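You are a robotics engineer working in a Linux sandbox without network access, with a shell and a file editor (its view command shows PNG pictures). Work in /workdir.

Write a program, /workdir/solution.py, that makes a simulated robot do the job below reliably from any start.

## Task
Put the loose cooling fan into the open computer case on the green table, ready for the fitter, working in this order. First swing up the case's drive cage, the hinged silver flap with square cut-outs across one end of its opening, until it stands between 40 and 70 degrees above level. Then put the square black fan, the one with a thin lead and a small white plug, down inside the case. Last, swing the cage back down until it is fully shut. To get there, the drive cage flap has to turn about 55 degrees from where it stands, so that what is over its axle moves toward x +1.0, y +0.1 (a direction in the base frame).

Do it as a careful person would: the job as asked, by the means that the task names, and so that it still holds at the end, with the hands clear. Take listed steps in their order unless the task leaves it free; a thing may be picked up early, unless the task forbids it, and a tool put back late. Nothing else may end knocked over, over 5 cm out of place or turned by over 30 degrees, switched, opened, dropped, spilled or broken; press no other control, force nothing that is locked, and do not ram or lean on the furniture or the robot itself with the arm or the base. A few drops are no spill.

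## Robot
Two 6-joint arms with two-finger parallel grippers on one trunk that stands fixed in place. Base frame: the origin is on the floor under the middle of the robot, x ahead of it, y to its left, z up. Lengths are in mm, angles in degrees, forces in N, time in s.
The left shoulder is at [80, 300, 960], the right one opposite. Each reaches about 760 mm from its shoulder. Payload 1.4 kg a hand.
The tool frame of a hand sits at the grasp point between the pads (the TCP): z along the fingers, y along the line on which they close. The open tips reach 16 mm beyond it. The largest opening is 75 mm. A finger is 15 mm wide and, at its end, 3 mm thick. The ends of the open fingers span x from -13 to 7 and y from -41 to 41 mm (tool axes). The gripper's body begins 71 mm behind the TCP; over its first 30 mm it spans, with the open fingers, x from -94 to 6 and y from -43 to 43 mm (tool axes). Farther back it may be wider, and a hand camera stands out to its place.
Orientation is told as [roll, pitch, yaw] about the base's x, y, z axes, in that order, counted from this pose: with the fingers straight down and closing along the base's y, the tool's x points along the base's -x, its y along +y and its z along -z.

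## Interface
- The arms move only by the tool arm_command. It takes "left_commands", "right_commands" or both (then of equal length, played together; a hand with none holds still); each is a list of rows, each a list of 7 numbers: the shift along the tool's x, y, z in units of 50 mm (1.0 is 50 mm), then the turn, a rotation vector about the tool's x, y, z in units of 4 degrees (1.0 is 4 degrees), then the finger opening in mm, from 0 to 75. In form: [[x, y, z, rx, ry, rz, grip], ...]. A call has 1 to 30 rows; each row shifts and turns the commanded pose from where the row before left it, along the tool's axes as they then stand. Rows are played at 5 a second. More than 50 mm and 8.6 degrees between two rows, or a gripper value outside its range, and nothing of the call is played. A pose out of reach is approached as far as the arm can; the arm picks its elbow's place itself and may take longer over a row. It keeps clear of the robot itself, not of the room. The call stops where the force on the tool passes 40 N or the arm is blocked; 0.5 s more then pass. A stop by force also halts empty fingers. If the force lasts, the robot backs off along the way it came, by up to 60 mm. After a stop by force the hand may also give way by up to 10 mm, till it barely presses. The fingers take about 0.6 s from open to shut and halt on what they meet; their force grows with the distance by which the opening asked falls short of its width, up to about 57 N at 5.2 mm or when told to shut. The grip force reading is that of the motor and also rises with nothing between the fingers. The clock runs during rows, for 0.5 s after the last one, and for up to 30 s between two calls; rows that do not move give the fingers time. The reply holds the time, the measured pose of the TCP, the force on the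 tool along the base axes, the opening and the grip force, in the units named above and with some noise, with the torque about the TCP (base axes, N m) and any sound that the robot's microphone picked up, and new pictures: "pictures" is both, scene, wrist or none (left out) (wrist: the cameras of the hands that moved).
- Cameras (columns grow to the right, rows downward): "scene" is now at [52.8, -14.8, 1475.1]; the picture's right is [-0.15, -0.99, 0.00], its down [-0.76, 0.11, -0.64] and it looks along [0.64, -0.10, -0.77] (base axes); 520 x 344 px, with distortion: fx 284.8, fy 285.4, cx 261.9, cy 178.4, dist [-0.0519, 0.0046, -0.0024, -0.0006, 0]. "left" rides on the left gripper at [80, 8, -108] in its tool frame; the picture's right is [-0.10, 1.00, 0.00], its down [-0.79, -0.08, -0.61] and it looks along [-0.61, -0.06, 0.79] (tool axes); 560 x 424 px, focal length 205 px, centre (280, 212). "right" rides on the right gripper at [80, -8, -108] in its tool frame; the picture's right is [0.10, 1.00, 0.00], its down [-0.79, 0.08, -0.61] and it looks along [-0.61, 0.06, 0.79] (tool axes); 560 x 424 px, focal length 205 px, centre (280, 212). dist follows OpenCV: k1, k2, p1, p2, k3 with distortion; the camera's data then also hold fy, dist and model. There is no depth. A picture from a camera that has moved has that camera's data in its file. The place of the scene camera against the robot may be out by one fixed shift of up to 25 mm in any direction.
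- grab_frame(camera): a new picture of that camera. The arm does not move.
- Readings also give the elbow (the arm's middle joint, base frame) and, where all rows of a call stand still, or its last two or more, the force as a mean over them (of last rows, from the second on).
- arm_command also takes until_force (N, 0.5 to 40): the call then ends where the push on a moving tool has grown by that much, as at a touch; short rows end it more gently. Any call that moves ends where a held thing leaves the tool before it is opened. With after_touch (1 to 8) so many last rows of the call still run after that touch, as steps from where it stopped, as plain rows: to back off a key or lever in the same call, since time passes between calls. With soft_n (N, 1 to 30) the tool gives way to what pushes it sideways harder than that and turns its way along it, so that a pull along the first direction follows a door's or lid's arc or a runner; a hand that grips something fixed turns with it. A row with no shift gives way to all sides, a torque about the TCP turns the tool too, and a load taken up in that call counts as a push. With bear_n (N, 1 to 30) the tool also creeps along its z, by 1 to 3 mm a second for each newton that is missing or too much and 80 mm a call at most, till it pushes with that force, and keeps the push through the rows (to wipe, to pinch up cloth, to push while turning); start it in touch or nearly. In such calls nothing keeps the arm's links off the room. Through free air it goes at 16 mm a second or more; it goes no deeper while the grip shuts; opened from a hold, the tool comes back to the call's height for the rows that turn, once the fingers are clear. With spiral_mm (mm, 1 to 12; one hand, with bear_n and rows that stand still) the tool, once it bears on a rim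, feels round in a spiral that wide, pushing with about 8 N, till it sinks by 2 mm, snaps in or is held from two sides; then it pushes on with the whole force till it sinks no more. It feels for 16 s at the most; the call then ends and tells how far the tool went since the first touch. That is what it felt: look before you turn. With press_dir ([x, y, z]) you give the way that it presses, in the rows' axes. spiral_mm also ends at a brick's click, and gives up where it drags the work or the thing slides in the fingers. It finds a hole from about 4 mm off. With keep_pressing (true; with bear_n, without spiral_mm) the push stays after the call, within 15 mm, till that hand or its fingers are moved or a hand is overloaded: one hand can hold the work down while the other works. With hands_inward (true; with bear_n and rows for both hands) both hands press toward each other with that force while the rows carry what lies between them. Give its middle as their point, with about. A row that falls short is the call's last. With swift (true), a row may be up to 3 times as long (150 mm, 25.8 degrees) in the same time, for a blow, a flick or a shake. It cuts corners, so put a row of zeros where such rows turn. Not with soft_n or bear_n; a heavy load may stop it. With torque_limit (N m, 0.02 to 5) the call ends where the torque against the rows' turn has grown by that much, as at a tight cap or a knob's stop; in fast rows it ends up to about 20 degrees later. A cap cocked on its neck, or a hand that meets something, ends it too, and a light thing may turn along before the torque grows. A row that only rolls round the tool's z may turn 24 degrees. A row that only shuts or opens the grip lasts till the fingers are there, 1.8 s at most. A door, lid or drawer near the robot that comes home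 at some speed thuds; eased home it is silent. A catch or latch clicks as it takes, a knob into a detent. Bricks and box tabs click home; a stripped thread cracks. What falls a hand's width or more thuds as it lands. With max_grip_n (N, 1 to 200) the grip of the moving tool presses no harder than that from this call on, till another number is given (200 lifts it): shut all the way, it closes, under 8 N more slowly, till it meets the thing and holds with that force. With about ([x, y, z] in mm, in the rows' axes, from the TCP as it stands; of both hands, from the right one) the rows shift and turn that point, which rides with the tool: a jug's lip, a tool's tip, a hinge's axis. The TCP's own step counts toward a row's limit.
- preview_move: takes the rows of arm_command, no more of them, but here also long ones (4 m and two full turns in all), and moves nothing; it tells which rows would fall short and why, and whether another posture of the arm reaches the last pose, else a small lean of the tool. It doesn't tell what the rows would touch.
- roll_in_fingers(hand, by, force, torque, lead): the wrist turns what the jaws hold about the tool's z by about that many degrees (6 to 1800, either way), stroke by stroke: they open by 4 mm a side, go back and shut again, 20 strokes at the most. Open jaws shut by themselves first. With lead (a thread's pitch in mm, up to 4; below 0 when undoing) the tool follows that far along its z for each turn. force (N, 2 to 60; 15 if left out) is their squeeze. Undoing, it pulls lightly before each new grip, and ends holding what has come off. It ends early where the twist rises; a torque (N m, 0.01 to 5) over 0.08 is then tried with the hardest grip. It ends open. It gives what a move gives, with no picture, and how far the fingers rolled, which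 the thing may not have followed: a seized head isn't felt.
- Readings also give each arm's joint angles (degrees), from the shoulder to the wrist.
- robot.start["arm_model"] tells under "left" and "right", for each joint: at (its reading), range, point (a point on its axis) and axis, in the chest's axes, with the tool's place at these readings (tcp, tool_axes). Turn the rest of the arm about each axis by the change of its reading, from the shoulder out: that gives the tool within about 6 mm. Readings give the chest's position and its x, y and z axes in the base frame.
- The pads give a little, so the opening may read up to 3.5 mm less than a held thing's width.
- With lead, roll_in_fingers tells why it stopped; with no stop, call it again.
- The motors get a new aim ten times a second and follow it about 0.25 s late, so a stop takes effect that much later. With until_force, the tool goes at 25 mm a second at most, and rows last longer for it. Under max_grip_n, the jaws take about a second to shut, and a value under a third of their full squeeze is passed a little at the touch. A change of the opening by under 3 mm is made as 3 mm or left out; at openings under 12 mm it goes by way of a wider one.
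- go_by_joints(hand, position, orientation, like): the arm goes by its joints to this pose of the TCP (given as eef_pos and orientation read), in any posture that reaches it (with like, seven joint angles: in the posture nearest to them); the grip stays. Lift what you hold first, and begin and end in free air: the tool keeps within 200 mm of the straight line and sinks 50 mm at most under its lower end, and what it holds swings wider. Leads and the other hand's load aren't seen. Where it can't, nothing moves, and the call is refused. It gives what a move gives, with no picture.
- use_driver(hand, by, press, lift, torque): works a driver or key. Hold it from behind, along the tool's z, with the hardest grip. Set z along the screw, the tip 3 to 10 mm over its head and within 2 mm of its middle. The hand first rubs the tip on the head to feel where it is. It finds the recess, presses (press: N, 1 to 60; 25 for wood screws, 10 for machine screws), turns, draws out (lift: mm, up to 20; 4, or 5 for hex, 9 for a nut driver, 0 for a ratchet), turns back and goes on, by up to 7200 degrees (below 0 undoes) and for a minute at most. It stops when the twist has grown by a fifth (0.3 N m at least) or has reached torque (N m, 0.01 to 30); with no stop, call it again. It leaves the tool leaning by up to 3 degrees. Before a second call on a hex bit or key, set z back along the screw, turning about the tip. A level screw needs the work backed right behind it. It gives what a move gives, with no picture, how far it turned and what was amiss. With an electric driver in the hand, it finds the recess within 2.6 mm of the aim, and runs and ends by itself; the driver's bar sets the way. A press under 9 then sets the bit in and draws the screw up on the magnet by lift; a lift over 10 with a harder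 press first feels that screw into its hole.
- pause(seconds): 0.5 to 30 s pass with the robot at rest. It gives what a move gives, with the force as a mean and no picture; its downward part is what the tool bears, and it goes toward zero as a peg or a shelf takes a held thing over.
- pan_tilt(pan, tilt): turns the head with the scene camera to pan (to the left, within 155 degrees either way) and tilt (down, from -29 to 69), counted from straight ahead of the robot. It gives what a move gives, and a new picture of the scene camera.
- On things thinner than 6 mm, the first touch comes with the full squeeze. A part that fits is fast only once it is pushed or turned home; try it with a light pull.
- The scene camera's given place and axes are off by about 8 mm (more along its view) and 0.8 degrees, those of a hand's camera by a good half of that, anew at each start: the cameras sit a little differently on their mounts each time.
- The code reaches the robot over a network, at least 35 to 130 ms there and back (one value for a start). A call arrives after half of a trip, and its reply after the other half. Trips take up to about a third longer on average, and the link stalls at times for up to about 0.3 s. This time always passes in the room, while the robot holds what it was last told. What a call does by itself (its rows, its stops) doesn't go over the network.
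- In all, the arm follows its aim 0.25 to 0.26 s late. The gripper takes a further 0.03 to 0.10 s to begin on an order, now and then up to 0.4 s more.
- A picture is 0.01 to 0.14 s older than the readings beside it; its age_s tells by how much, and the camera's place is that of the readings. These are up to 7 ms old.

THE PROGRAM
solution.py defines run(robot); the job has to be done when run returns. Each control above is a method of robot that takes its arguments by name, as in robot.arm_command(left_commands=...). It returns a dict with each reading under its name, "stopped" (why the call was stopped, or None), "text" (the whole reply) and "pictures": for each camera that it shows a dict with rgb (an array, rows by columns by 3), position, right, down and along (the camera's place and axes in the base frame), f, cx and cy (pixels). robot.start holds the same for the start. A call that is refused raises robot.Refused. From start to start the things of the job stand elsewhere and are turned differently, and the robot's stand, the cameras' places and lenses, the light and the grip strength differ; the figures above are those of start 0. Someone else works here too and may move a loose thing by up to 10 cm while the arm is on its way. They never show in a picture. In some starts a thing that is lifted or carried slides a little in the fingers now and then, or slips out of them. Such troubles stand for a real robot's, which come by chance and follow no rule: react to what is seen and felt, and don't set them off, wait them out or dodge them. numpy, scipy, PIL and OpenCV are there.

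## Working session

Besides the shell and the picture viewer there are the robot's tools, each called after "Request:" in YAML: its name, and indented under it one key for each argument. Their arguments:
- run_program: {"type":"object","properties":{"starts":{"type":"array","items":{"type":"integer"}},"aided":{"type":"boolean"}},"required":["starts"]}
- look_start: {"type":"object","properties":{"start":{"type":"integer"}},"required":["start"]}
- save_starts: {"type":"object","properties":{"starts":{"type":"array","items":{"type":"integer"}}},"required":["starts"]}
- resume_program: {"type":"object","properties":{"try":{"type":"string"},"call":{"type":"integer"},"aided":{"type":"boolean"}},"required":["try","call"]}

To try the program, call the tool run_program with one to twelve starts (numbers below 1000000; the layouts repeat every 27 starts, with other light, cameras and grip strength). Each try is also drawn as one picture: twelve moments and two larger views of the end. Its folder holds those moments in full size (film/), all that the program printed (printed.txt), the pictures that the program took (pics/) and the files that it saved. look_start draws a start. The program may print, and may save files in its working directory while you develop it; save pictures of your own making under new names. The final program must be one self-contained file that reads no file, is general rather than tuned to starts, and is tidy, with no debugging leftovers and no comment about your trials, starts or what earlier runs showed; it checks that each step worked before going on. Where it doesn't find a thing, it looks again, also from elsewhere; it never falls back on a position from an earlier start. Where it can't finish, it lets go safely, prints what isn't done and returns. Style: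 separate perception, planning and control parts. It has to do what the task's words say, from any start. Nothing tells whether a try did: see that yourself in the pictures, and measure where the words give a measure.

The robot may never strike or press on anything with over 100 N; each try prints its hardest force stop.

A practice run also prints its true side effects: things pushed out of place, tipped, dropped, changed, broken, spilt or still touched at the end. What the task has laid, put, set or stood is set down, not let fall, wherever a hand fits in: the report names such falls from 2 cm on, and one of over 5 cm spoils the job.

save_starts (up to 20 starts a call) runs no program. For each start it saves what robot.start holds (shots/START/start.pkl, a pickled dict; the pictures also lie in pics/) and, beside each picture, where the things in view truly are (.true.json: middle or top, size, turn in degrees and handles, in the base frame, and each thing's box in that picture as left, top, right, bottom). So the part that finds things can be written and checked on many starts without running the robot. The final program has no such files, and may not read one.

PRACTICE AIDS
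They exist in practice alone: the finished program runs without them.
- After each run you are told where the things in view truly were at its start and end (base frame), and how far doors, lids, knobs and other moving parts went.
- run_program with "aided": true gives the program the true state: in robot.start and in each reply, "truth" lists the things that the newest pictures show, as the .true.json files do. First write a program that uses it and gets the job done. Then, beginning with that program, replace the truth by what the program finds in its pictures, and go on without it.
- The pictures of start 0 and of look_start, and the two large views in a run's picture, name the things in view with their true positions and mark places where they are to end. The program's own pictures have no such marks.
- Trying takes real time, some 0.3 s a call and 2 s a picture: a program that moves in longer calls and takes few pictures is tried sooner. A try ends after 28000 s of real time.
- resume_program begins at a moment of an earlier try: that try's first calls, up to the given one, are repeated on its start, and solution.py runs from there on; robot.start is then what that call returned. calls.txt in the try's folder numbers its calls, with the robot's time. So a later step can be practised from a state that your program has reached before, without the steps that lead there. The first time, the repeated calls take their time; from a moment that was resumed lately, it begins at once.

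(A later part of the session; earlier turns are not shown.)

```bash
cd /workdir/dev; cat p4.py p5.py
```

```text
# ----------------------------------------------------------------------------------------------
# Planning
# ----------------------------------------------------------------------------------------------

def tool_poses(positions, headings, tilts, roll):
    """Tool poses whose fingers lean from straight down by the tilt toward the heading."""
    leaning = frames((0, 0, 0), np.outer(tilts, (0, -1, 0))) @ FINGERS_DOWN @ turn_z(roll)
    return frames(positions, np.outer(headings, (0, 0, 1))) @ leaning


def tool_pose(position, heading, tilt, roll):
    return tool_poses(position, [heading], [tilt], roll)[0]


class Kinematics:
    """An arm as heading, three link pitches in its plane, and the tool's side lean and roll.

    The trim is the turn from the tool's pose by the joints' readings to its pose as found by sight.
    """

    def __init__(self, start, side):
        model = start["arm_model"][side]
        chest = frame(start["chest position"])
        chest[:3, :3] = np.array(start["chest axes"]).T
        points, axes = carry(chest, model["point"]), np.array(model["axis"]) @ chest[:3, :3].T
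        tool = chest @ frame(model["tcp"])
        tool[:3, :3] = chest[:3, :3] @ np.array(model["tool_axes"]).T
        wrist = points[5] + axes[5] * ((points[6] - points[5]) @ axes[5])
        self.trim = np.eye(4)
        self.wrist_in_tool = carry(inverse(tool), wrist)
        self.root = np.array([*points[0][:2], points[1][2]])
        self.lengths = np.linalg.norm(np.diff([self.root, *points[[1, 3, 4]], wrist], axis=0), axis=1)
        used = [0, 1, 3, 4, 5, 6]
        limits = np.array(model["range"])[used] - np.array(model["at"])[used, None]
        limits[0] = np.sort(limits[0] * np.sign(axes[0][2]))
        self.limits = limits + self.joints(tool[None])[0][:, None]
        self.limits[2, 0] = 15

    def joints(self, poses):
        """Joint angles for tool poses; a pose beyond the stretched arm gives an elbow angle below zero."""
        poses = poses @ inverse(self.trim)
        wrist = poses[:, :3, :3] @ self.wrist_in_tool + poses[:, :3, 3] - self.root
        heading = np.arctan2(wrist[:, 1], wrist[:, 0])
        ahead = np.stack([np.cos(heading), np.sin(heading), 0 * heading], axis=1)
        left = np.cross((0, 0, 1), ahead)
        fingers = poses[:, :3, 2]
        pitch = np.pi - np.arctan2((fingers * ahead).sum(axis=1), -fingers[:, 2])
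        lean = np.arcsin(np.clip((fingers * left).sum(axis=1), -1, 1))
        below = ahead * np.cos(pitch)[:, None] - np.outer(np.sin(pitch), (0, 0, 1))
        roll = np.arctan2(-(below * poses[:, :3, 1]).sum(axis=1), (below * poses[:, :3, 0]).sum(axis=1))
        offset, upper, fore, hand = self.lengths
        out = np.hypot(wrist[:, 0], wrist[:, 1]) - offset - hand * np.sin(pitch)
        up = wrist[:, 2] - hand * np.cos(pitch)
        cosine = (out ** 2 + up ** 2 - upper ** 2 - fore ** 2) / (2 * upper * fore)
        bend = np.arccos(np.clip(cosine, -1, 1))
        shoulder = np.arctan2(out, up) - np.arctan2(fore * np.sin(bend), upper + fore * np.cos(bend))
        elbow = bend - np.sqrt(2 * np.maximum(cosine - 1, 0))
        return np.degrees(np.stack([heading, shoulder, elbow, pitch - shoulder - bend, lean, roll], axis=1))

    def links(self, joints):
        """Elbow, end of the forearm and wrist for rows of joint angles."""
        angles = np.radians(joints)
        pitches = np.hstack([np.full((len(joints), 1), np.pi / 2), np.cumsum(angles[:, 1:4], axis=1)])
        out = np.cumsum(self.lengths * np.sin(pitches), axis=1)
        up = np.cumsum(self.lengths * np.cos(pitches), axis=1)
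        points = np.stack([out * np.cos(angles[:, :1]), out * np.sin(angles[:, :1]), up], axis=-1)
        return self.root + points[:, 1:]

    def pose(self, joints):
        wrist = self.links(joints[None])[0, -1]
        turned = turn_z(joints[0]) @ turn_y(joints[1:4].sum()) @ turn_x(-joints[4]) @ turn_z(joints[5])
        return frame(wrist) @ turned @ frame(-self.wrist_in_tool) @ self.trim

    def slack(self, joints):
        """Degrees left to the nearest joint limit."""
        return np.minimum(joints - self.limits[:, 0], self.limits[:, 1] - joints).min(axis=1)

    def sweep(self, start, goal, arch=0):
        """Tool poses from one pose to another with the joints moving evenly and the shoulder arching up."""
        first, last = self.joints(np.array([start, goal]))
        shares = np.linspace(0, 1, int((np.abs(last - first).max() + 2 * arch) / 6) + 2)[1:-1]
        lift = np.array([0, arch, 0, 0, 0, 0])
        return [self.pose(first + (last - first) * s - lift * np.sin(np.pi * s)) for s in shares] + [goal]

    def balls(self, poses, held):
        """Balls that fill forearm and wrist, and those given in the tool frame, at each tool pose."""
        elbow, bend, wrist = np.moveaxis(self.links(self.joints(poses)), 1, 0)
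        left = unit(np.cross((0, 0, 1), wrist - self.root))
        ahead = np.cross(unit(wrist - bend), left)
        arm = [elbow + share * (bend - elbow) for share in (0.4, 0.6, 0.8, 1)] + [wrist + 70 * ahead]
        hand = held[:, :3] @ np.swapaxes(poses[:, :3, :3], 1, 2) + poses[:, None, :3, 3]
        return np.concatenate([hand, np.stack(arm, axis=1)], axis=1), np.append(held[:, 3], [42] * len(arm))


def clearances(balls, solids):
    """For each solid, a pose and a box, and each set of balls, the least distance between them."""
    centres, radii = balls
    points = centres.reshape(-1, 3).T.astype(np.float32)
    least = []
    for pose, box in solids:
        low, high = np.array(box[0::2]), np.array(box[1::2])
        back = inverse(pose @ frame((low + high) / 2)).astype(np.float32)
        beyond = np.abs(back[:3, :3] @ points + back[:3, 3:]) - np.float32((high - low) / 2)[:, None]
        distance = np.sqrt((np.maximum(beyond, 0) ** 2).sum(axis=0)) + np.minimum(beyond.max(axis=0), 0)
        least.append((distance.reshape(centres.shape[:2]) - radii).min(axis=1))
    return np.array(least)




UNFIT = 1000
OPEN_ANGLE = 55
CARRY_HEIGHT = RIM_HEIGHT + LEAD_HANG


def case_solids(case, angle=None):
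    """The case with its parts and, if an angle is given, its flap lifted by that much."""
    flap = [] if angle is None else [(case @ flap_pose(angle), box) for box in FLAP_BOXES]
    return [(case, box) for box in CASE_WALLS + CASE_PARTS] + flap


def table_solid(pose):
    """The table under a thing that stands on it."""
    return upright(pose), (-900, 900, -900, 900, -60, 0)


def strain(arm, poses, held, solids, room=25):
    """A cost for poses near a joint limit or a solid; UNFIT or more where they can't be taken."""
    slack = arm.slack(arm.joints(poses))
    costs = np.maximum(10 - slack, 0) ** 2 / 10 + np.where(slack < 1, 3 * UNFIT, 0)
    free = slack > -10
    distances = clearances(arm.balls(poses[free], held), solids)
    costs[free] += (20 * np.maximum(1 - distances / room, 0) ** 2).sum(axis=0) + UNFIT * (distances.min(axis=0) < 4)
    return costs


def optimise(cost_of, low, high, count=6000):
    """The values within the bounds that cost least, and their cost; cost_of takes rows of values."""
    chance = np.random.default_rng(0)
    low, high = np.array(low, float), np.array(high, float)
    values = chance.uniform(low, high, (count, len(low)))
    for spread in (0.1, 0.06, 0.03, 0.015):
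        best = values[np.argsort(cost_of(values))[:20]]
        varied = chance.normal(np.repeat(best, count // 80, axis=0), spread * (high - low))
        values = np.vstack([best, np.clip(varied, low, high)])
    costs = cost_of(values)
    return values[costs.argmin()], costs.min()


def way_across(arm, start, goal, held, solids):
    """A way through free air, arched as much as the solids call for."""
    ways = {arch: arm.sweep(start, goal, arch) for arch in (0, 6, 12, 20, 30)}
    return ways[min(ways, key=lambda arch: strain(arm, np.array(ways[arch]), held, solids, 50).mean() + arch / 10)]


def plan_peek(arm, spot, solids):
    """A tool pose from which the hand's camera sees a spot on the table well, and its cost."""
    bearing = np.degrees(np.arctan2(*(spot[:3, 3] - arm.root)[1::-1]))
    liked, leeway = np.array([30, 0, 120, 0, 15]), np.array([15, 25, 25, 15, 20])

    def poses_at(values):
        turned = tool_poses(spot[:3, 3], bearing + values[:, 3], values[:, 4], 0)
        return turned @ frames(-values[:, :3], (0, 0, 0))

    def cost_of(values):
        habit = (((values - liked) / leeway) ** 2).sum(axis=1)
        return habit + strain(arm, poses_at(values), hand_balls(75), solids, room=60)

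    values, cost = optimise(cost_of, (0, -60, 100, -40, 0), (70, 60, 220, 40, 70), count=2000)
    return poses_at(values[None])[0], cost


@dataclass
class Stroke:
    """A way to work the flap: the tool's touch point stays at a contact point (x, z) of the flap's section.

    Its style is the place along the edge, within span, the tool's heading, and its tilt when shut and when open.
    """
    opening: float
    touch: tuple
    contact: tuple
    span: tuple

    def poses(self, case, styles, angle):
        along, heading, low, high = np.atleast_2d(styles).T
        points = np.column_stack(np.broadcast_arrays(self.contact[0], along, self.contact[1]))
        tilt = low + (high - low) * np.clip(angle / OPEN_ANGLE, 0, 1)
        return case @ tool_poses(carry(flap_pose(angle), points), heading, tilt, 90) @ frame(-np.array(self.touch))

    def angle_at(self, case, tool):
        """The flap's angle at which its contact point would lie by the tool's touch point."""
        x, _, z = carry(inverse(case @ HINGE) @ tool, self.touch)
        return np.degrees(np.arctan2(z, -x) - np.arctan2(self.contact[1] - HINGE[2, 3], HINGE[0, 3] - self.contact[0]))

    def plan(self, arm, case, angles):
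        """The style that suits the arm best at these angles."""
        balls, solids = hand_balls(self.opening), case_solids(case)

        def cost_of(styles):
            habit = (((styles - (np.mean(self.span), 0, 60, 68)) / (np.ptp(self.span) / 2, 10, 6, 8)) ** 2).sum(axis=1)
            return habit + sum(strain(arm, self.poses(case, styles, angle), balls, solids) for angle in angles)

        return optimise(cost_of, (self.span[0], -30, 48, 50), (self.span[1], 30, 72, 90), count=2000)[0]


# The lower of the open fingers goes in between the tray's walls; shut fingers lie over the edge.
LIFTING = Stroke(opening=64, touch=(0, -32, 16), contact=(42, 153), span=(24, 38))
LOWERING = Stroke(opening=0, touch=(0, -7, -9), contact=(22, 158), span=(-90, 55))


# The fan is wider than the hand opens. A shallow pinch on its wall stands it on edge; then its faces can be clasped.
PINCH_OPENING, CLASP_OPENING = 20, 45
HOVER = 20


def pinch(flip, lean):
    """The tool's pose in the fan's frame for pinching the top of the wall at -y, leaning along that wall."""
    pose = FINGERS_DOWN @ turn_z(flip) @ turn_y(-lean)
    tips = carry(pose, FINGERTIP)
    lowest = tips[tips[:, 2].argmin()]
    middle = tips.mean(axis=0) + min(1, lean / 20) * (lowest - tips.mean(axis=0))
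    return shifted(pose, (-middle[0], -FAN_WALL, ROTOR_TOP - lowest[2]))


def clasp(along, lean):
    """The tool's pose in the standing fan's frame for holding it by its faces at a place along its upper edge."""
    return inverse(STANDING) @ tool_pose((along, 0, 71), 0, lean, 0)


def way_to_clasp(goal):
    """The tool's poses from well over a standing fan down to the clasp."""
    return [shifted(goal @ frame((0, 0, -back)), (0, 0, up)) for back, up in ((45, 30), (45, 10), (22, 0), (0, 0))]


def loaded_balls(grasp):
    """The balls of the hand and of the fan that it holds."""
    fan = np.column_stack([carry(inverse(grasp), FAN_BALLS[:, :3]), FAN_BALLS[:, 3]])
    return np.vstack([hand_balls(CLASP_OPENING), fan])


def plan_placement(arm, case, angle, grasp, yaw, count=12000):
    """The tool's pose that stands the fan beside the cooler at about this yaw, upright and low, and its cost."""
    held, solids = loaded_balls(grasp), case_solids(case, angle)

    def fans_at(values):
        places, turns = values[:, :3] + (0, 0, BOARD_HEIGHT), values[:, 3:]
        fans = frames((0, 0, 0), turns * (0, 0, 1)) @ frames((0, 0, 0), turns * (1, 1, 0)) @ STANDING
        places[:, 2] -= ((box_corners(FAN_BOX) - FAN_MIDDLE) @ fans[:, 2, :3].T).min(axis=0)
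        fans[:, :3, 3] = places - fans[:, :3, :3] @ FAN_MIDDLE
        return case @ fans

    def cost_of(values):
        amiss = 2.5 * values[:, 2] + ((values[:, 3:5] / (1.5, 4)) ** 2).sum(axis=1)
        return strain(arm, fans_at(values) @ grasp, held, solids) + amiss

    values, cost = optimise(cost_of, (-130, -130, 0, -8, -25, yaw - 25), (-55, -95, 18, 8, 25, yaw + 25), count)
    return fans_at(values[None])[0] @ grasp, cost


@dataclass
class Hold:
    """A clasp with which the fan can be stood into the case, the fan's yaw in there, and the cost."""
    grasp: np.ndarray
    yaw: float
    cost: float


def plan_holds(arm, case, angle):
    """All holds that will do, the best first."""
    holds = []
    for along, lean, yaw in itertools.product((-25, 0, 25), range(20, 57, 6), (0, 90)):
        _, cost = plan_placement(arm, case, angle, clasp(along, lean), yaw, 4000)
        if cost < UNFIT:
            holds.append(Hold(clasp(along, lean), yaw, cost + abs(along) / 3 + yaw / 20))
            if DEBUG: holds[-1].name = along, lean, yaw
    if DEBUG: print('holds', len(holds), *[f"{h.name}:{round(h.cost)}" for h in sorted(holds, key=lambda hold: hold.cost)[:3]])
    return sorted(holds, key=lambda hold: hold.cost)


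def choose_hold(arm, fan, holds, solids):
    """Of the holds, the one that suits the standing fan best; None if none will do."""
    ways = [np.array(way_to_clasp(fan @ hold.grasp)) for hold in holds]
    costs = [hold.cost + strain(arm, way, hand_balls(75), solids).max() for way, hold in zip(ways, holds)]
    if DEBUG: print('hold', holds[np.argmin(costs)].name, np.round(costs[:6]))
    return holds[np.argmin(costs)] if min(costs) < UNFIT else None


def rolling(fan, goals, roll):
    """Step by step, the lying fan's poses as it hovers to each goal (x, y, yaw) and rolls up by the angle."""
    start = np.array([*fan[:2, 3], yaw_of(fan)])
    moves = goals - start
    moves[:, 2] = (moves[:, 2] + 180) % 360 - 180
    steps = [(start + share * moves, on_edge(share * roll)) for share in np.linspace(0, 1, 6)]
    return np.array([table_poses(places, fan[2, 3] + HOVER) @ rolled for places, rolled in steps])


def table_poses(places, height):
    """Level poses at this height for rows of x, y and yaw."""
    return frames(places * (1, 1, 0) + (0, 0, height), places * (0, 0, 1))


def plan_standing(arm, fan, grasp, solids, room):
    """The wall to pinch, the pinch, and the fan's poses as it is stood up for the grasp; None if there is no way.

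    Where the fan lies too badly for that, the plan only moves it to a place from which it can be stood up.
    """
    bearing = np.degrees(np.arctan2(*(fan[:3, 3] - arm.root)[1::-1]))
    offsets = lattice(range(-120, 21, 20), range(-100, 41, 20), range(-30, 31, 15))
    goals, held = offsets + (*fan[:2, 3], bearing), hand_balls(CLASP_OPENING)
    afterward = way_to_clasp(shifted(STANDING @ grasp, (15, 0, 5)))[::3] + [turn_z(180) @ pinch(180, 35)]
    habit = ((offsets / (50, 50, 15)) ** 2).sum(axis=1) + np.maximum(80 - room(goals[:, :2]), 0) ** 2 / 10
    habit += sum(strain(arm, table_poses(goals, fan[2, 3]) @ pose, held, solids) for pose in afterward)
    least, plan = UNFIT, None
    for wall, flip, lean in itertools.product(range(0, 360, 90), (0, 180), range(5, 56, 10)):
        turned, tool = fan @ turn_z(wall), pinch(flip, lean)
        taking = strain(arm, np.array([shifted(turned @ tool, (0, 0, z)) for z in (0, 40)]), held, solids).sum()
        for roll, extra in ((90, 0), (0, 60)):
            if taking + extra < least:
                steps = rolling(turned, goals + (0, 0, flip), roll)
                costs = habit + taking + extra + (lean / 10) ** 2
                costs += sum(strain(arm, poses @ tool, held, solids, room=35) for poses in steps)
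                if costs.min() < least:
                    least, plan = costs.min(), (wall, tool, steps[:, costs.argmin()])
                    if DEBUG: note = wall, flip, lean, roll, offsets[costs.argmin()]
    if DEBUG: print('standing', round(least), *(note if plan else ()))
    return plan


def plan_side_look(arm, fan, grasp, solids):
    """The tool's pose beside the grasp from which the camera sees a face of the standing fan.

    Also gives the fan's pose with that face as its top, and its pose with x pointing away from the arm.
    """
    faces = np.array([fan, fan @ TURNED_OVER])
    fan = faces[np.argmax(faces[:, :2, 0] @ (fan[:3, 3] - arm.root)[:2])]
    poses = np.array([shifted(fan @ grasp @ frame((0, 0, -45)), 85 * face[:3, 2]) for face in faces])
    best = np.argmin(strain(arm, poses, hand_balls(75), solids) + (0, 200))
    return poses[best], faces[best], fan


def way_up(arm, start, grasp, solids, rise, wish):
    """A clear way on which the fan rises from the tool's start pose, and its cost.

    On each level the fan may step aside and the hand may tip outward; wish gives a cost for the fan's places.
    """
    steps, tips = np.arange(-90, 91, 15), np.arange(0, 76, 5)
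    shape = len(steps), len(steps), len(tips)
    grid = lattice(steps, steps, tips)
    middle = carry(start @ inverse(grasp), FAN_MIDDLE)
    outward = unit(np.cross(middle - arm.root, (0, 0, 1)))
    level_poses = frames(middle + grid * (1, 1, 0), np.outer(grid[:, 2], outward)) @ shifted(start, -middle)
    levels = np.linspace(0, rise, round(rise / 20) + 1)
    totals = [np.where(grid.any(axis=1), np.inf, 0).reshape(shape)]
    sidestep = -0.3 * np.abs(np.mgrid[-1:2, -1:2, -1:2]).sum(axis=0)
    for level in levels[1:]:
        total = ndimage.grey_erosion(totals[-1], structure=sidestep, mode="constant", cval=np.inf).ravel()
        open_cells = total < total.min() + UNFIT
        poses = frame((0, 0, level)) @ level_poses[open_cells]
        total[open_cells] += strain(arm, poses, loaded_balls(grasp), solids, room=30)
        total[~open_cells] = np.inf
        total += wish(middle + grid * (1, 1, 0) + (0, 0, level))
        totals.append(total.reshape(shape))
    cells = [np.array(np.unravel_index(totals[-1].argmin(), shape))]
    for total in totals[-2::-1]:
        near = np.clip(cells[-1] + lattice(*[(0, -1, 1)] * 3).astype(int), 0, np.array(shape) - 1)
        cells.append(near[np.argmin(total[tuple(near.T)] + 0.3 * np.abs(near - cells[-1]).sum(axis=1))])
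    poses = level_poses[np.ravel_multi_index(np.transpose(cells[::-1]), shape)]
    return [shifted(pose, (0, 0, level)) for pose, level in zip(poses, levels)], totals[-1].min()


def fan_middle(case, tool, grasp):
    """The middle of the held fan in the case's frame."""
    return carry(inverse(case) @ tool @ inverse(grasp), FAN_MIDDLE)


def in_case(case, tool, margin=30):
    """Whether the tool is within the case or close to it."""
    place = carry(inverse(case), tool[:3, 3])
    return np.all(place + margin > CASE_BOX[0::2]) and np.all(place - margin < CASE_BOX[1::2])


def way_off_table(arm, case, angle, tool, grasp):
    """The tool's way up beside the case, away from the table's edge and from the flap, and its cost."""

    def wish(places):
        x, _, z = carry(inverse(case), places).T
        return (z > 100) * (x + 70) ** 2 / 800

    solids = case_solids(case, angle) + [table_solid(tool @ inverse(grasp))]
    return way_up(arm, tool, grasp, solids, CARRY_HEIGHT - fan_middle(case, tool, grasp)[2], wish)


def way_in(arm, case, angle, hold, height):
    """The tool's way from where the fan is at this height over the table down to the board, and its cost.

    The fan keeps well within the rim till the plug has sunk below it, then moves beside the cooler.
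    """
    placement, _ = plan_placement(arm, case, angle, hold.grasp, hold.yaw)

    def wish(places):
        x, y, z = carry(inverse(case), places).T
        lane = np.interp(z, (RIM_HEIGHT + 100, RIM_HEIGHT + 160), (-95, -65))
        return (z > RIM_HEIGHT + 50) * (np.maximum(np.abs(x + 55) - 20, 0) ** 2 + (y - lane) ** 2) / 200

    rise = height - fan_middle(case, placement, hold.grasp)[2]
    way, cost = way_up(arm, placement, hold.grasp, case_solids(case, angle), rise, wish)
    return way[::-1], cost


def halved(way):
    """The way with a pose added halfway between any two."""
    return [blend(first, second, share) for first, second in zip(way, way[1:]) for share in (0.5, 1)]
```

```bash
cd /workdir/dev; cat p6.py p7.py
```

```text
# ----------------------------------------------------------------------------------------------
# Control
# ----------------------------------------------------------------------------------------------

class Hand:
    """Moves one hand by absolute poses and keeps its latest readings.

    pose is where the tool is, aim where it is told to be, and grasp its pose in the frame of a fan that it holds.
    """

    def __init__(self, robot, side):
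        self.robot, self.side = robot, side
        self.arm = Kinematics(robot.start, side)
        self.read(robot.start)
        self.aim, self.grip, self.grasp = self.pose, 75.0, None
        self.stated_mount = inverse(self.pose) @ View.stated_pose(robot.start["pictures"][side])
        self.mount, self.mount_share = self.stated_mount, 0.55

    def read(self, reply):
        self.reply = reply
        roll, pitch, yaw = reply[self.side + "_orientation"]
        turned = turn_z(yaw) @ turn_y(pitch) @ turn_x(roll) @ FINGERS_DOWN
        self.pose = frame(reply[self.side + "_eef_pos"]) @ turned @ self.arm.trim
        self.opening = reply[self.side + "_gripper_width"]

    def set_trim(self, trim):
        change = inverse(self.arm.trim) @ trim
        self.arm.trim, self.pose, self.aim = trim, self.pose @ change, self.aim @ change

    def align(self, seen, known):
        """Trims the readings so that a thing seen is turned as it is known to be; gives its pose then."""
        thing = inverse(self.pose) @ seen
        self.set_trim(self.arm.trim @ frame(turn=rotation_vector(inverse(self.pose) @ known @ inverse(thing))))
        return self.pose @ thing

    def play(self, rows, **options):
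        """Plays rows in as many calls as needed; false if the robot stopped them or fell short."""
        for first in range(0, len(rows), 30):
            commands = {self.side + "_commands": [[float(x) for x in row] for row in rows[first:first + 30]]}
            self.read(self.robot.arm_command(**commands, **options))
            if DEBUG: note_reply(self)
            if self.reply["stopped"] or "out of reach" in self.reply["text"]:
                if DEBUG: print('STOPPED', self.side, self.reply["stopped"], self.reply[self.side + '_force'])
                self.aim = self.pose
                return False
        return True

    def move(self, way, stride=35, grip=None, **options):
        """Leads the commanded pose through the poses of the way, stride mm a row at the most."""
        self.grip = self.grip if grip is None else grip
        rows = []
        for goal in way:
            start = self.aim
            distance, angle = gap(start, goal)
            count = int(max(distance / stride, angle / min(8, 0.4 * stride))) + 1
            for i in range(count):
                pose = blend(start, goal, (i + 1) / count)
                step = self.arm.trim @ inverse(self.aim) @ pose @ inverse(self.arm.trim)
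                rows.append([*step[:3, 3] / 50, *rotation_vector(step) / 4, self.grip])
                self.aim = pose
        return self.play(rows, **options)

    def wait(self, rows=1, grip=None, **options):
        self.grip = self.grip if grip is None else grip
        return self.play([[0] * 6 + [self.grip]] * rows, **options)

    def follow(self, way, stride, leash=45, gains=(1, 1, 1, 1, 1, 1)):
        """Goes from pose to pose, making up for the tool's trailing; false if something holds it back.

        The gains tell how much of the trailing is made up for, along and about the tool's axes.
        """
        for goal in way:
            lag = inverse(self.pose) @ self.aim
            lead = frame(lag[:3, 3] * gains[:3], rotation_vector(lag) * gains[3:])
            if not self.move([goal @ lead], stride) or gap(self.pose, self.aim)[0] > leash:
                return False
        return True

    def settle(self, goal, within=1.5, stride=15):
        """Corrects the command until the readings are at the goal; false if something holds it back."""
        for _ in range(4):
            if max(gap(self.pose, goal)) > within and not self.follow([goal], stride):
                return False
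        return True

    def travel(self, goal, solids, grip=None):
        """Takes the empty hand through free air to the goal; false if it was stopped."""
        return self.move(way_across(self.arm, self.aim, goal, hand_balls(75), solids), grip=grip)

    def relax(self):
        """Stops pressing."""
        self.move([self.pose], 15)

    def release(self, opening):
        self.relax()
        self.wait(5, grip=opening)

    def draw_back(self, back, up):
        """Stops pressing, then goes back along the fingers and upward."""
        self.move([self.pose, shifted(self.pose @ frame((0, 0, -back)), (0, 0, up))], 15)

    def look(self):
        """A view from the hand's camera with the hand and a held fan masked."""
        self.wait(pictures="wrist")
        view = View(self.reply["pictures"][self.side], self.pose @ self.mount)
        for hull in hand_hulls(self.opening):
            view.cover(carry(self.pose, hull))
        if self.grasp is not None:
            view.cover(carry(self.pose @ inverse(self.grasp), box_corners(FAN_BOX)), 8)
        if DEBUG: note_view(self, view)
        return view

    def calibrate(self):
        """Finds how the camera sits on the hand from the fingers' outline, unless that is known well."""
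        if self.mount_share < 0.85:
            self.wait(pictures="wrist")
            fit = fit_fingers(View(self.reply["pictures"][self.side], self.stated_mount), self.opening)
            if DEBUG: print('calib', self.side, round(fit.share, 2), fit.pose[:3, 3].round(1))
            if fit.share > self.mount_share:
                self.mount, self.mount_share = inverse(fit.pose) @ self.stated_mount, fit.share


class Unfinished(Exception):
    """A step of the job can't be done."""


PARKED = {"left": tool_pose((280, 470, 1050), 30, 20, 0), "right": tool_pose((350, -450, 1000), -25, 10, 0)}
SURVEY_POSES = [tool_pose((-110, -10, 270), -10, 45, 90), tool_pose((-120, 10, 300), -15, 50, 90)]
HEAD_POSES = [(0, 50), (-20, 47), (20, 47)]
ACROSS_EDGE = (0, 1, 1, 1, 0, 0)


class Job:
    """The steps of the job: the left hand works the flap, the right one moves the fan."""

    def __init__(self, robot):
        self.robot = robot
        self.left, self.right = Hand(robot, "left"), Hand(robot, "right")
        self.case, self.angle, self.floor, self.table = None, 0, None, None
        self.hold, self.trail = None, []

    @property
    def solids(self):
        case = [] if self.case is None else case_solids(self.case, self.angle)
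        return case + [table_solid(frame((0, 0, TABLE_HEIGHT)))]

    def park(self, hand):
        hand.set_trim(np.eye(4))
        hand.travel(PARKED[hand.side], self.solids, grip=75)

    def clear_view(self):
        """Raises both hands straight up, out of whatever they are in, and takes them aside."""
        for hand in (self.left, self.right):
            hand.move([shifted(hand.pose, (0, 0, 115))], 20)
            hand.calibrate()
            self.park(hand)
            hand.calibrate()

    # Finding things

    def overviews(self):
        """Views of the scene camera that show the case, with its pose in them, from one head pose after another."""
        for pan, tilt in HEAD_POSES:
            reply = self.robot.pan_tilt(pan=pan, tilt=tilt)
            view = View(reply["pictures"]["scene"])
            fit = spot_case(view, self.angle)
            if DEBUG: note_scene(reply, view); print('scene', len(_views), round(fit.share, 2), ps(fit.pose))
            if fit.share > GOOD_FIT:
                yield view, upright(fit.pose)

    def find_case(self):
        for _, self.case in self.overviews():
            return
        raise Unfinished("the computer case is not to be seen")

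    def sight_case(self, hand, angle, shift):
        """Corrects the case's place and the hand's trim by a look; gives the view, or None if it tells nothing."""
        view = hand.look()
        fit = fit_case(view, self.case, angle, shift)
        if DEBUG: print('  case fit', len(_views), round(fit.share, 2), fit.shown)
        if fit.share < GOOD_FIT or fit.shown < 70:
            return None
        self.case = hand.align(fit.pose, self.case)
        view.pose = hand.pose @ hand.mount
        if DEBUG: print('     trim', rotation_vector(hand.arm.trim).round(1), ps(self.case))
        return view

    def survey(self):
        """Takes the case's place, the flap's angle and a picture of the case's floor with the left hand's camera."""
        for pose in SURVEY_POSES * 2:
            self.left.set_trim(np.eye(4))
            self.left.travel(self.case @ pose, self.solids, grip=0)
            view = self.sight_case(self.left, None, 18)
            if view:
                angle, share = measure_flap(view, self.case)
                if DEBUG: print('flap', angle, round(share, 2), 'true', flap_now(self.left))
                if share > 0.55:
                    self.angle, self.floor = angle, floor_picture(view, self.case)
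                    return
            self.park(self.left)
            self.find_case()
        raise Unfinished("the drive cage can't be made out")

    def find_fan(self):
        """The fan's pose on the table, spotted from above and then looked at closely; None if it isn't there."""
        hand = self.right
        for overview, case in self.overviews():
            overview.pose = self.case @ inverse(case) @ overview.pose
            overview.cover(carry(self.case, box_corners(CASE_BOX)), 1)
            self.table = TableMap(overview, self.case[2, 3] + FAN_MIDDLE[2])
            for spot, aside in itertools.product(self.table.dark_spots(), (0, -90)):
                pose, cost = plan_peek(hand.arm, shifted(spot, (0, aside, 0)), self.solids)
                if cost < UNFIT and hand.travel(pose, self.solids):
                    view = hand.look()
                    view.cover(carry(self.case, box_corners(CASE_BOX)), 1)
                    fan = confirm_fan(view, spot)
                    if DEBUG: print('  ', fan_truth(hand))
                    if fan is not None:
                        return fan
            self.park(hand)
        return None

    # Working the flap

    def drive(self, stroke, style, goal, leash, stride):
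        """Leads the left hand along the flap's arc, a few degrees at a time, to the goal or till it is held."""
        hand, holds = self.left, 0
        sense = np.sign(goal - stroke.angle_at(self.case, hand.pose))
        for _ in range(45):
            angle = stroke.angle_at(self.case, hand.pose)
            if DEBUG: print('   drive', round(angle, 1), ps(inverse(hand.pose) @ hand.aim))
            if sense * (goal - angle) < 2 or holds > 2:
                return
            ahead = stroke.poses(self.case, style, angle + np.clip(goal - angle, -5, 5))
            if not hand.follow(ahead, stride, leash, ACROSS_EDGE):
                holds += 1 if hand.reply["stopped"] else 3

    def lift_flap(self):
        """Slips a finger under the flap's edge and swings it up."""
        hand, entry = self.left, self.angle - 17
        style = LIFTING.plan(hand.arm, self.case, (entry, self.angle, 30, OPEN_ANGLE + 5))

        def before_edge(distance):
            return LIFTING.poses(self.case, style, entry)[0] @ frame((0, 0, -distance))

        hand.travel(before_edge(60), self.solids, grip=LIFTING.opening)
        if not self.sight_case(hand, self.angle, 6):
            return
        if hand.follow([before_edge(d) for d in (45, 45, 32, 22, 12, 0)], 8, 35, ACROSS_EDGE):
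            self.drive(LIFTING, style, OPEN_ANGLE, leash=75, stride=6)
            self.angle = max(self.angle, LIFTING.angle_at(self.case, hand.pose))
        hand.draw_back(60, 0)

    def lower_flap(self, goal):
        """Draws the flap down to about the goal; to shut it, it is eased home and pressed."""
        hand = self.left
        style = LOWERING.plan(hand.arm, self.case, np.linspace(goal, self.angle + 8, 4))
        over = shifted(LOWERING.poses(self.case, style, self.angle)[0], (0, 0, 30))
        hand.travel(over @ frame((0, 0, -65)), self.solids, grip=LOWERING.opening)
        if hand.follow([over @ frame((0, 0, -d)) for d in (55, 25, 0)], 12, 45, ACROSS_EDGE):
            if self.angle > 15:
                self.drive(LOWERING, style, max(goal + 6, 15), leash=75, stride=6)
            if goal == 0:
                self.drive(LOWERING, style, -20, leash=32, stride=0.5)
        hand.draw_back(25, 40)

    def set_flap(self, goal, tolerance):
        """Turns the flap until it is seen to stand at the goal."""
        self.survey()
        for _ in range(5):
            if abs(self.angle - goal) > tolerance:
                if self.angle < goal:
                    self.lift_flap()
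                else:
                    self.lower_flap(goal)
                self.survey()
        self.park(self.left)
        if abs(self.angle - goal) > tolerance:
            raise Unfinished(f"the drive cage stands at {self.angle:.0f} degrees instead of {goal}")

    # Moving the fan

    def sight_fan(self, fan, shift, turn):
        """The fan's pose by a look near where it is expected; None if it isn't there."""
        fit = fit_fan(self.right.look(), fan, shift, turn)
        if DEBUG: print('  fan fit', len(_views), round(fit.share, 2), fit.shown, ps(fit.pose), ps(inverse(fan) @ fit.pose), fan_truth(self.right))
        return fit.pose if fit.share > 0.5 and fit.shown > 60 else None

    def pinch_fan(self, fan, tool):
        """Closes in on the lying fan by sight and pinches its wall; false if it has gone or isn't held."""
        hand = self.right
        hand.travel(shifted(fan @ tool, (0, 0, 50)), self.solids, grip=40)
        for height, shift in ((40, 8), (20, 4)):
            hand.settle(shifted(fan @ tool, (0, 0, height)))
            fan = self.sight_fan(fan, shift, 2.5)
            if fan is None:
                return False
        hand.wait(3, grip=PINCH_OPENING)
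        hand.follow([shifted(fan @ tool, (0, 0, height)) for height in (15, 11, 8, 5)], 10)
        hand.follow([shifted(fan @ tool, (0, 0, -12))], 3)
        hand.wait(5, grip=0)
        if DEBUG: print('pinched', hand.opening, (hand.pose - fan @ tool)[:3, 3].round(1), (hand.aim - hand.pose)[:3, 3].round(1))
        return hand.opening > 0.5

    def stand_fan_up(self, fan, grasp):
        """Rolls the lying fan up on edge just over the table and lets it go; its pose if it stands, else None."""
        hand = self.right
        plan = plan_standing(hand.arm, upright(fan), grasp, self.solids, self.table.room_around(fan))
        if plan is None:
            raise Unfinished("the fan lies where the hand can't take it")
        wall, tool, steps = plan
        held = self.pinch_fan(fan @ turn_z(wall), tool)
        if held:
            tool = inverse(upright(fan) @ turn_z(wall)) @ hand.pose
            held = hand.move([shifted(step @ tool, (0, 0, 5)) for step in steps], 14)
            if DEBUG: print('   roll', hand.reply['clock'], (hand.pose - steps[-1] @ tool)[:3, 3].round(1), hand.opening, fan_truth(hand))
        for depth in range(8, HOVER + 12, 5):
            goal = shifted(steps[-1] @ tool, (0, 0, -depth))
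            held = held and hand.opening > 0.5 and hand.follow([goal], 6)
            if DEBUG: print('   roll', hand.reply['clock'], depth, (hand.pose - goal)[:3, 3].round(1), (hand.aim - hand.pose)[:3, 3].round(1), hand.opening, fan_truth(hand))
            if not held or hand.pose[2, 3] - goal[2, 3] > 3.5:
                break
        hand.release(PINCH_OPENING)
        fan = hand.pose @ inverse(tool)
        hand.follow([shifted(hand.pose, fan[:3, 2] * out + (0, 0, up)) for out, up in ((12, 0), (30, 0), (50, 60))], 12)
        return fan if held and is_standing(fan) else None

    def holds_fan(self):
        return self.right.grasp is not None and self.right.opening > 15

    def take_fan(self, fan, holds):
        """Looks at the standing fan from the side and clasps it; false if it has gone or isn't held."""
        hand = self.right
        pose, face, fan = plan_side_look(hand.arm, fan, holds[0].grasp, self.solids)
        hand.travel(pose, self.solids + [(fan, FAN_BOX)], grip=75)
        seen = self.sight_fan(face, 12, 5)
        if seen is None:
            return False
        fan = seen @ inverse(face) @ fan
        self.hold = choose_hold(hand.arm, fan, holds, self.solids)
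        if self.hold is None:
            raise Unfinished("the fan stands where the hand can't take it")
        grasp = self.hold.grasp
        hand.move([shifted(hand.aim, (0, 0, 30))], 15)
        if hand.follow(way_to_clasp(fan @ grasp), 15) and hand.settle(fan @ grasp, within=3):
            hand.wait(3, grip=CLASP_OPENING)
            hand.wait(5, grip=0)
            if DEBUG: print('clasped', hand.opening, ps(inverse(fan @ grasp) @ hand.pose)); hand.look()
            hand.grasp, self.trail = grasp, [hand.pose]
        return self.holds_fan()

    def carry_fan(self, way, stride, leash=45):
        """Follows the way as long as the fan is held and nothing holds the hand back."""
        for pose in way:
            free = self.right.follow([pose], stride, leash)
            if DEBUG: note_carry(self, pose, free)
            if not (free and self.holds_fan()):
                return False
            self.trail.append(pose)
        return True

    def bring_fan(self):
        """Lifts the fan till its lead hangs clear of the rim and takes it over the case; false if it fails."""
        hand = self.right
        up, cost = way_off_table(hand.arm, self.case, self.angle, hand.pose, hand.grasp)
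        if DEBUG: print('way up', round(cost))
        if cost >= 3 * UNFIT:
            return False
        if not self.carry_fan(up[1:-1:2] + up[-1:], 10):
            return False
        down, cost = way_in(hand.arm, self.case, self.angle, self.hold, CARRY_HEIGHT)
        if DEBUG: print('way in', round(cost))
        across = way_across(hand.arm, hand.pose, down[0], loaded_balls(hand.grasp), self.solids)
        return cost < 3 * UNFIT and self.carry_fan(across[2:-1:3] + across[-1:], 12) and hand.wait(10)

    def lower_fan(self):
        """Lowers the fan, by sight while it is over the rim, till it touches down; false if it doesn't get there."""
        hand, sighted, way = self.right, False, []
        for height in range(CARRY_HEIGHT, RIM_HEIGHT + 60, -60):
            if not self.carry_fan(way[1:4], 8):
                return False
            sighted = bool(self.sight_case(hand, self.angle, 12)) or sighted
            way, cost = way_in(hand.arm, self.case, self.angle, self.hold, height)
            if DEBUG: print('way in', height, round(cost), held_truth(self), 'to', fan_middle(self.case, way[-1], hand.grasp).round())
            if cost >= 3 * UNFIT:
                return False
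        return sighted and self.touch_down(way)

    def touch_down(self, way):
        """Takes the fan down the way and on till it stands; if held up, tries again a little farther out or in."""
        hand = self.right
        way, outward = way + [shifted(way[-1], (0, 0, -20))], unit(way[-1][:3, 2] * (1, 1, 0))
        for aside, first in ((0, 0), (10, -5), (-10, -5), (0, -5)):
            steps = [shifted(pose, aside * outward) for pose in way[first:]]
            self.carry_fan(steps[:1] + halved(steps), 5, leash=35)
            height = fan_middle(self.case, hand.pose, hand.grasp)[2]
            if DEBUG: hand.look(); print('down', aside, held_truth(self))
            if height < 78 or not self.holds_fan():
                break
            hand.relax()
        return height < 95

    def let_go(self, arrived):
        """Sets a held fan down, back on the table unless it has arrived, and takes the hand away."""
        hand = self.right
        while self.trail and self.holds_fan() and not arrived:
            hand.follow([self.trail.pop()], 10)
        hand.release(CLASP_OPENING)
        hand.grasp = None
        while self.trail and in_case(self.case, hand.pose):
            if self.trail[-1][2, 3] > hand.pose[2, 3]:
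                hand.follow(self.trail[-1:], 10)
            self.trail.pop()
        self.trail = []
        hand.draw_back(40, 30)
        if DEBUG: hand.look(); print('out', fan_truth(hand))
        self.park(hand)

    # The steps

    def open_cage(self):
        self.clear_view()
        self.find_case()
        self.set_flap(OPEN_ANGLE, tolerance=10)

    def put_fan_in(self):
        """Fetches the fan, again if it is lost, until it is seen in the case."""
        empty, holds = self.floor, plan_holds(self.right.arm, self.case, self.angle)
        if not holds:
            raise Unfinished("the hand can't reach into the case")
        for _ in range(12):
            found = fan = self.find_fan()
            if found is not None:
                if not is_standing(fan):
                    fan = self.stand_fan_up(fan, holds[0].grasp)
                taken = fan is not None and self.take_fan(fan, holds)
                self.let_go(arrived=taken and self.bring_fan() and self.lower_fan())
                if not taken:
                    continue
            self.set_flap(OPEN_ANGLE, tolerance=12)
            if fan_has_come(empty, self.floor):
                return
            if found is None:
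                raise Unfinished("the fan is to be seen neither on the table nor in the case")
        raise Unfinished("the fan did not get into the case")

    def shut_cage(self):
        self.set_flap(0, tolerance=1)

    def give_up(self):
        """Sets down what is held and takes both hands out of the way."""
        self.left.aim, self.right.aim = self.left.pose, self.right.pose
        self.let_go(arrived=False)
        self.left.draw_back(40, 30)
        self.park(self.left)


def run(robot):
    job = Job(robot)
    steps = [("swing the drive cage up", job.open_cage),
             ("put the fan into the case", job.put_fan_in),
             ("shut the drive cage", job.shut_cage)]
    for number, (_, step) in enumerate(steps):
        try:
            step()
        except (Unfinished, robot.Refused) as problem:
            print(f"Not done: {'; '.join(name for name, _ in steps[number:])}. Reason: {problem}.")
            job.give_up()
            return
```

```bash
cd /workdir/dev; cat dbg.py fin.py b.sh sm.sh; cat e27.py; ls /workdir/runs | tail -20
```

```text
import pickle
np.set_printoptions(suppress=True, linewidth=200)
def tr(rep): return {t['name']: t for t in rep.get('truth', [])}
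def keep(name, x): pickle.dump(x, open(name + '.pkl', 'wb'))
def st(h, tag='', goal=None):
    T = tr(h.reply); g = h.aim if goal is None else goal
    f = T.get('case fan', {})
    print(tag, h.reply['clock'], 'p', h.pose[:3, 3].round(1), 'err', (h.pose[:3, 3] - g[:3, 3]).round(1), rotation_vector(h.pose @ inverse(g)).round(1), 'F', h.reply[h.side + '_force'], 'w', h.opening, h.reply[h.side + '_grip_force'],
          '| fan', f.get('centre'), f.get('yaw'), f.get('tilt'), 'rotor', T.get('fan rotor', {}).get('now'), 'flap', T.get('drive cage flap', {}).get('now'), h.reply['stopped'] or '')
def true_fan(T): f = T['case fan']; return frame((*f['centre'][:2], f['foot_top_z'][1] - 25), (0, 0, f['yaw']))
def true_case(T): f = T['computer case']; return frame((*f['centre'][:2], 780), (0, 0, f['yaw'] + 90))
def go(h, goal, **k):
    assert h.arm.slack(h.arm.joints(goal[None]))[0] > 0, h.arm.joints(goal[None])
    return h.move(h.arm.sweep(h.aim, goal), **k)
DEBUG = True
_log = open("log.txt", "w"); _print = print
def print(*a, **k): _print(*a, file=_log, flush=True)
_views = []
def note_view(h, view):
    _views.append(1); keep('v%02d' % len(_views), dict(pictures={h.side: h.reply['pictures'][h.side]}, pose=view.pose, free=view.free, tool=h.pose, truth=tr(h.reply), opening=h.opening))
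def note_scene(reply, view):
    _views.append(1); keep('v%02d' % len(_views), dict(pictures={'scene': reply['pictures']['scene']}, pose=view.pose, free=view.free, truth=tr(reply)))
def ps(P): return f"{P[:3, 3].round(1)}{rotation_vector(P).round(1)}"
def flap_now(h): return tr(h.reply).get('drive cage flap', {}).get('now')
_j = open('joints.txt', 'w')
def note_reply(h):
    a, p = h.arm.joints(np.array([h.aim, h.pose])); _print(int(h.side == 'right'), h.reply['clock'], int(bool(h.reply['stopped'])), h.opening, *a.round(3), *p.round(3), *h.reply[h.side + '_force'], file=_j, flush=True)
    t = h.reply['text']
    for w in ('thud', 'click', 'sound', 'short', 'reach'):
        for line in t.split('\n'):
            if w in line.lower(): print('  TEXT', h.reply['clock'], line[:160])
def fan_truth(h):
    T = tr(h.reply); f = T.get('case fan'); p = T.get('fan plug')
    return (f"true {f['centre']} y{f['yaw']} t{f['tilt']} z{np.array(f['foot_top_z']) - 780}" if f else '') + (f" plug {p['centre']}" if p else '')
_case = []
def held_truth(job):
    h = job.right; grasp = h.grasp; T = tr(h.reply); f = T.get('case fan'); p = T.get('fan plug'); F = inverse(job.case) @ h.pose @ inverse(grasp)
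    if 'computer case' in T: _case[:] = [true_case(T)]
    s = f"fan {carry(F, FAN_MIDDLE).round()} t{np.degrees(np.arccos(F[2, 2])):.0f}"
    if f and _case: s += f" true {carry(inverse(_case[0]), f['centre']).round()} t{f['tilt']} z{np.array(f['foot_top_z']) - 780}"
    if p and _case: s += f" plug {carry(inverse(_case[0]), p['centre']).round()}"
    return s
def note_carry(job, pose, free):
    h = job.right; m = fan_middle(job.case, h.pose, h.grasp)
    if h.reply.get('truth') is not None and m[2] < 125 and in_case(job.case, h.pose, 0):
        h.wait(pictures='wrist'); print('     low', held_truth(job), 'foot est', carry(inverse(job.case) @ h.pose @ inverse(h.grasp), box_corners(FAN_BOX))[:, 2].min().round(), 'F', h.reply['right_force'])
    print('   carry', h.reply['clock'], m.round(), 'err', (h.pose - pose)[:3, 3].round(), 'lag', round(gap(h.pose, h.aim)[0]), 'w', h.opening, '' if free else 'HELD')
import re
parts=[open(f'/workdir/dev/p{i}.py').read() for i in range(8)]
parts=['\n'.join(l for l in p.split('\n') if 'if DEBUG' not in l).strip('\n') for p in parts]
s='\n\n\n'.join(parts)+'\n'
open('/workdir/solution.py','w').write(s)
assert 'DEBUG' not in s
for i,l in enumerate(s.split('\n'),1):
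    if len(l)>120: print('long',i,len(l))
names=set(re.findall(r'^\s*(?:def|class) (\w+)',s,re.M))|set(re.findall(r'^([A-Z_]+)\b.*=',s,re.M))
for n in sorted(names):
    if len(re.findall(r'\b'+n+r'\b',s))<2: print('unused',n)
print(len(s.split('\n')),'lines')
#!/bin/bash
cd /workdir/dev; ./mk.sh p0.py p1.py p2.py p3.py p4.py p5.py p6.py dbg.py p7.py
#!/bin/bash
cd /workdir/runs; for r in $1*; do echo "== $r"; grep "^hold \|standing\|STOP\|^down\|^out\|Not\|change\|HELD\|clasped\|pinched\|Error" $r/log.txt | cut -c1-${2:-125}; done
from dv import *
import sys
ims=[]
for a in sys.argv[1:]:
    v,case,fl,d=ld(a); im=cv2.resize(v.rgb[:,:,::-1].copy(),(560,424)); im=(255*(im/255.)**0.7).astype(np.uint8)
    cv2.putText(im,a,(5,20),0,0.6,(0,255,255),2); ims.append(im)
mont(ims,3)
028_start9
029_start55
029_start59
030_start55
030_start59
031_start0
031_start2
031_start8
032_start17
032_start18
032_start24
032_start6
033_start2
034_start2
035_start12
035_start14
035_start19
035_start2
035_start24
035_start7
```

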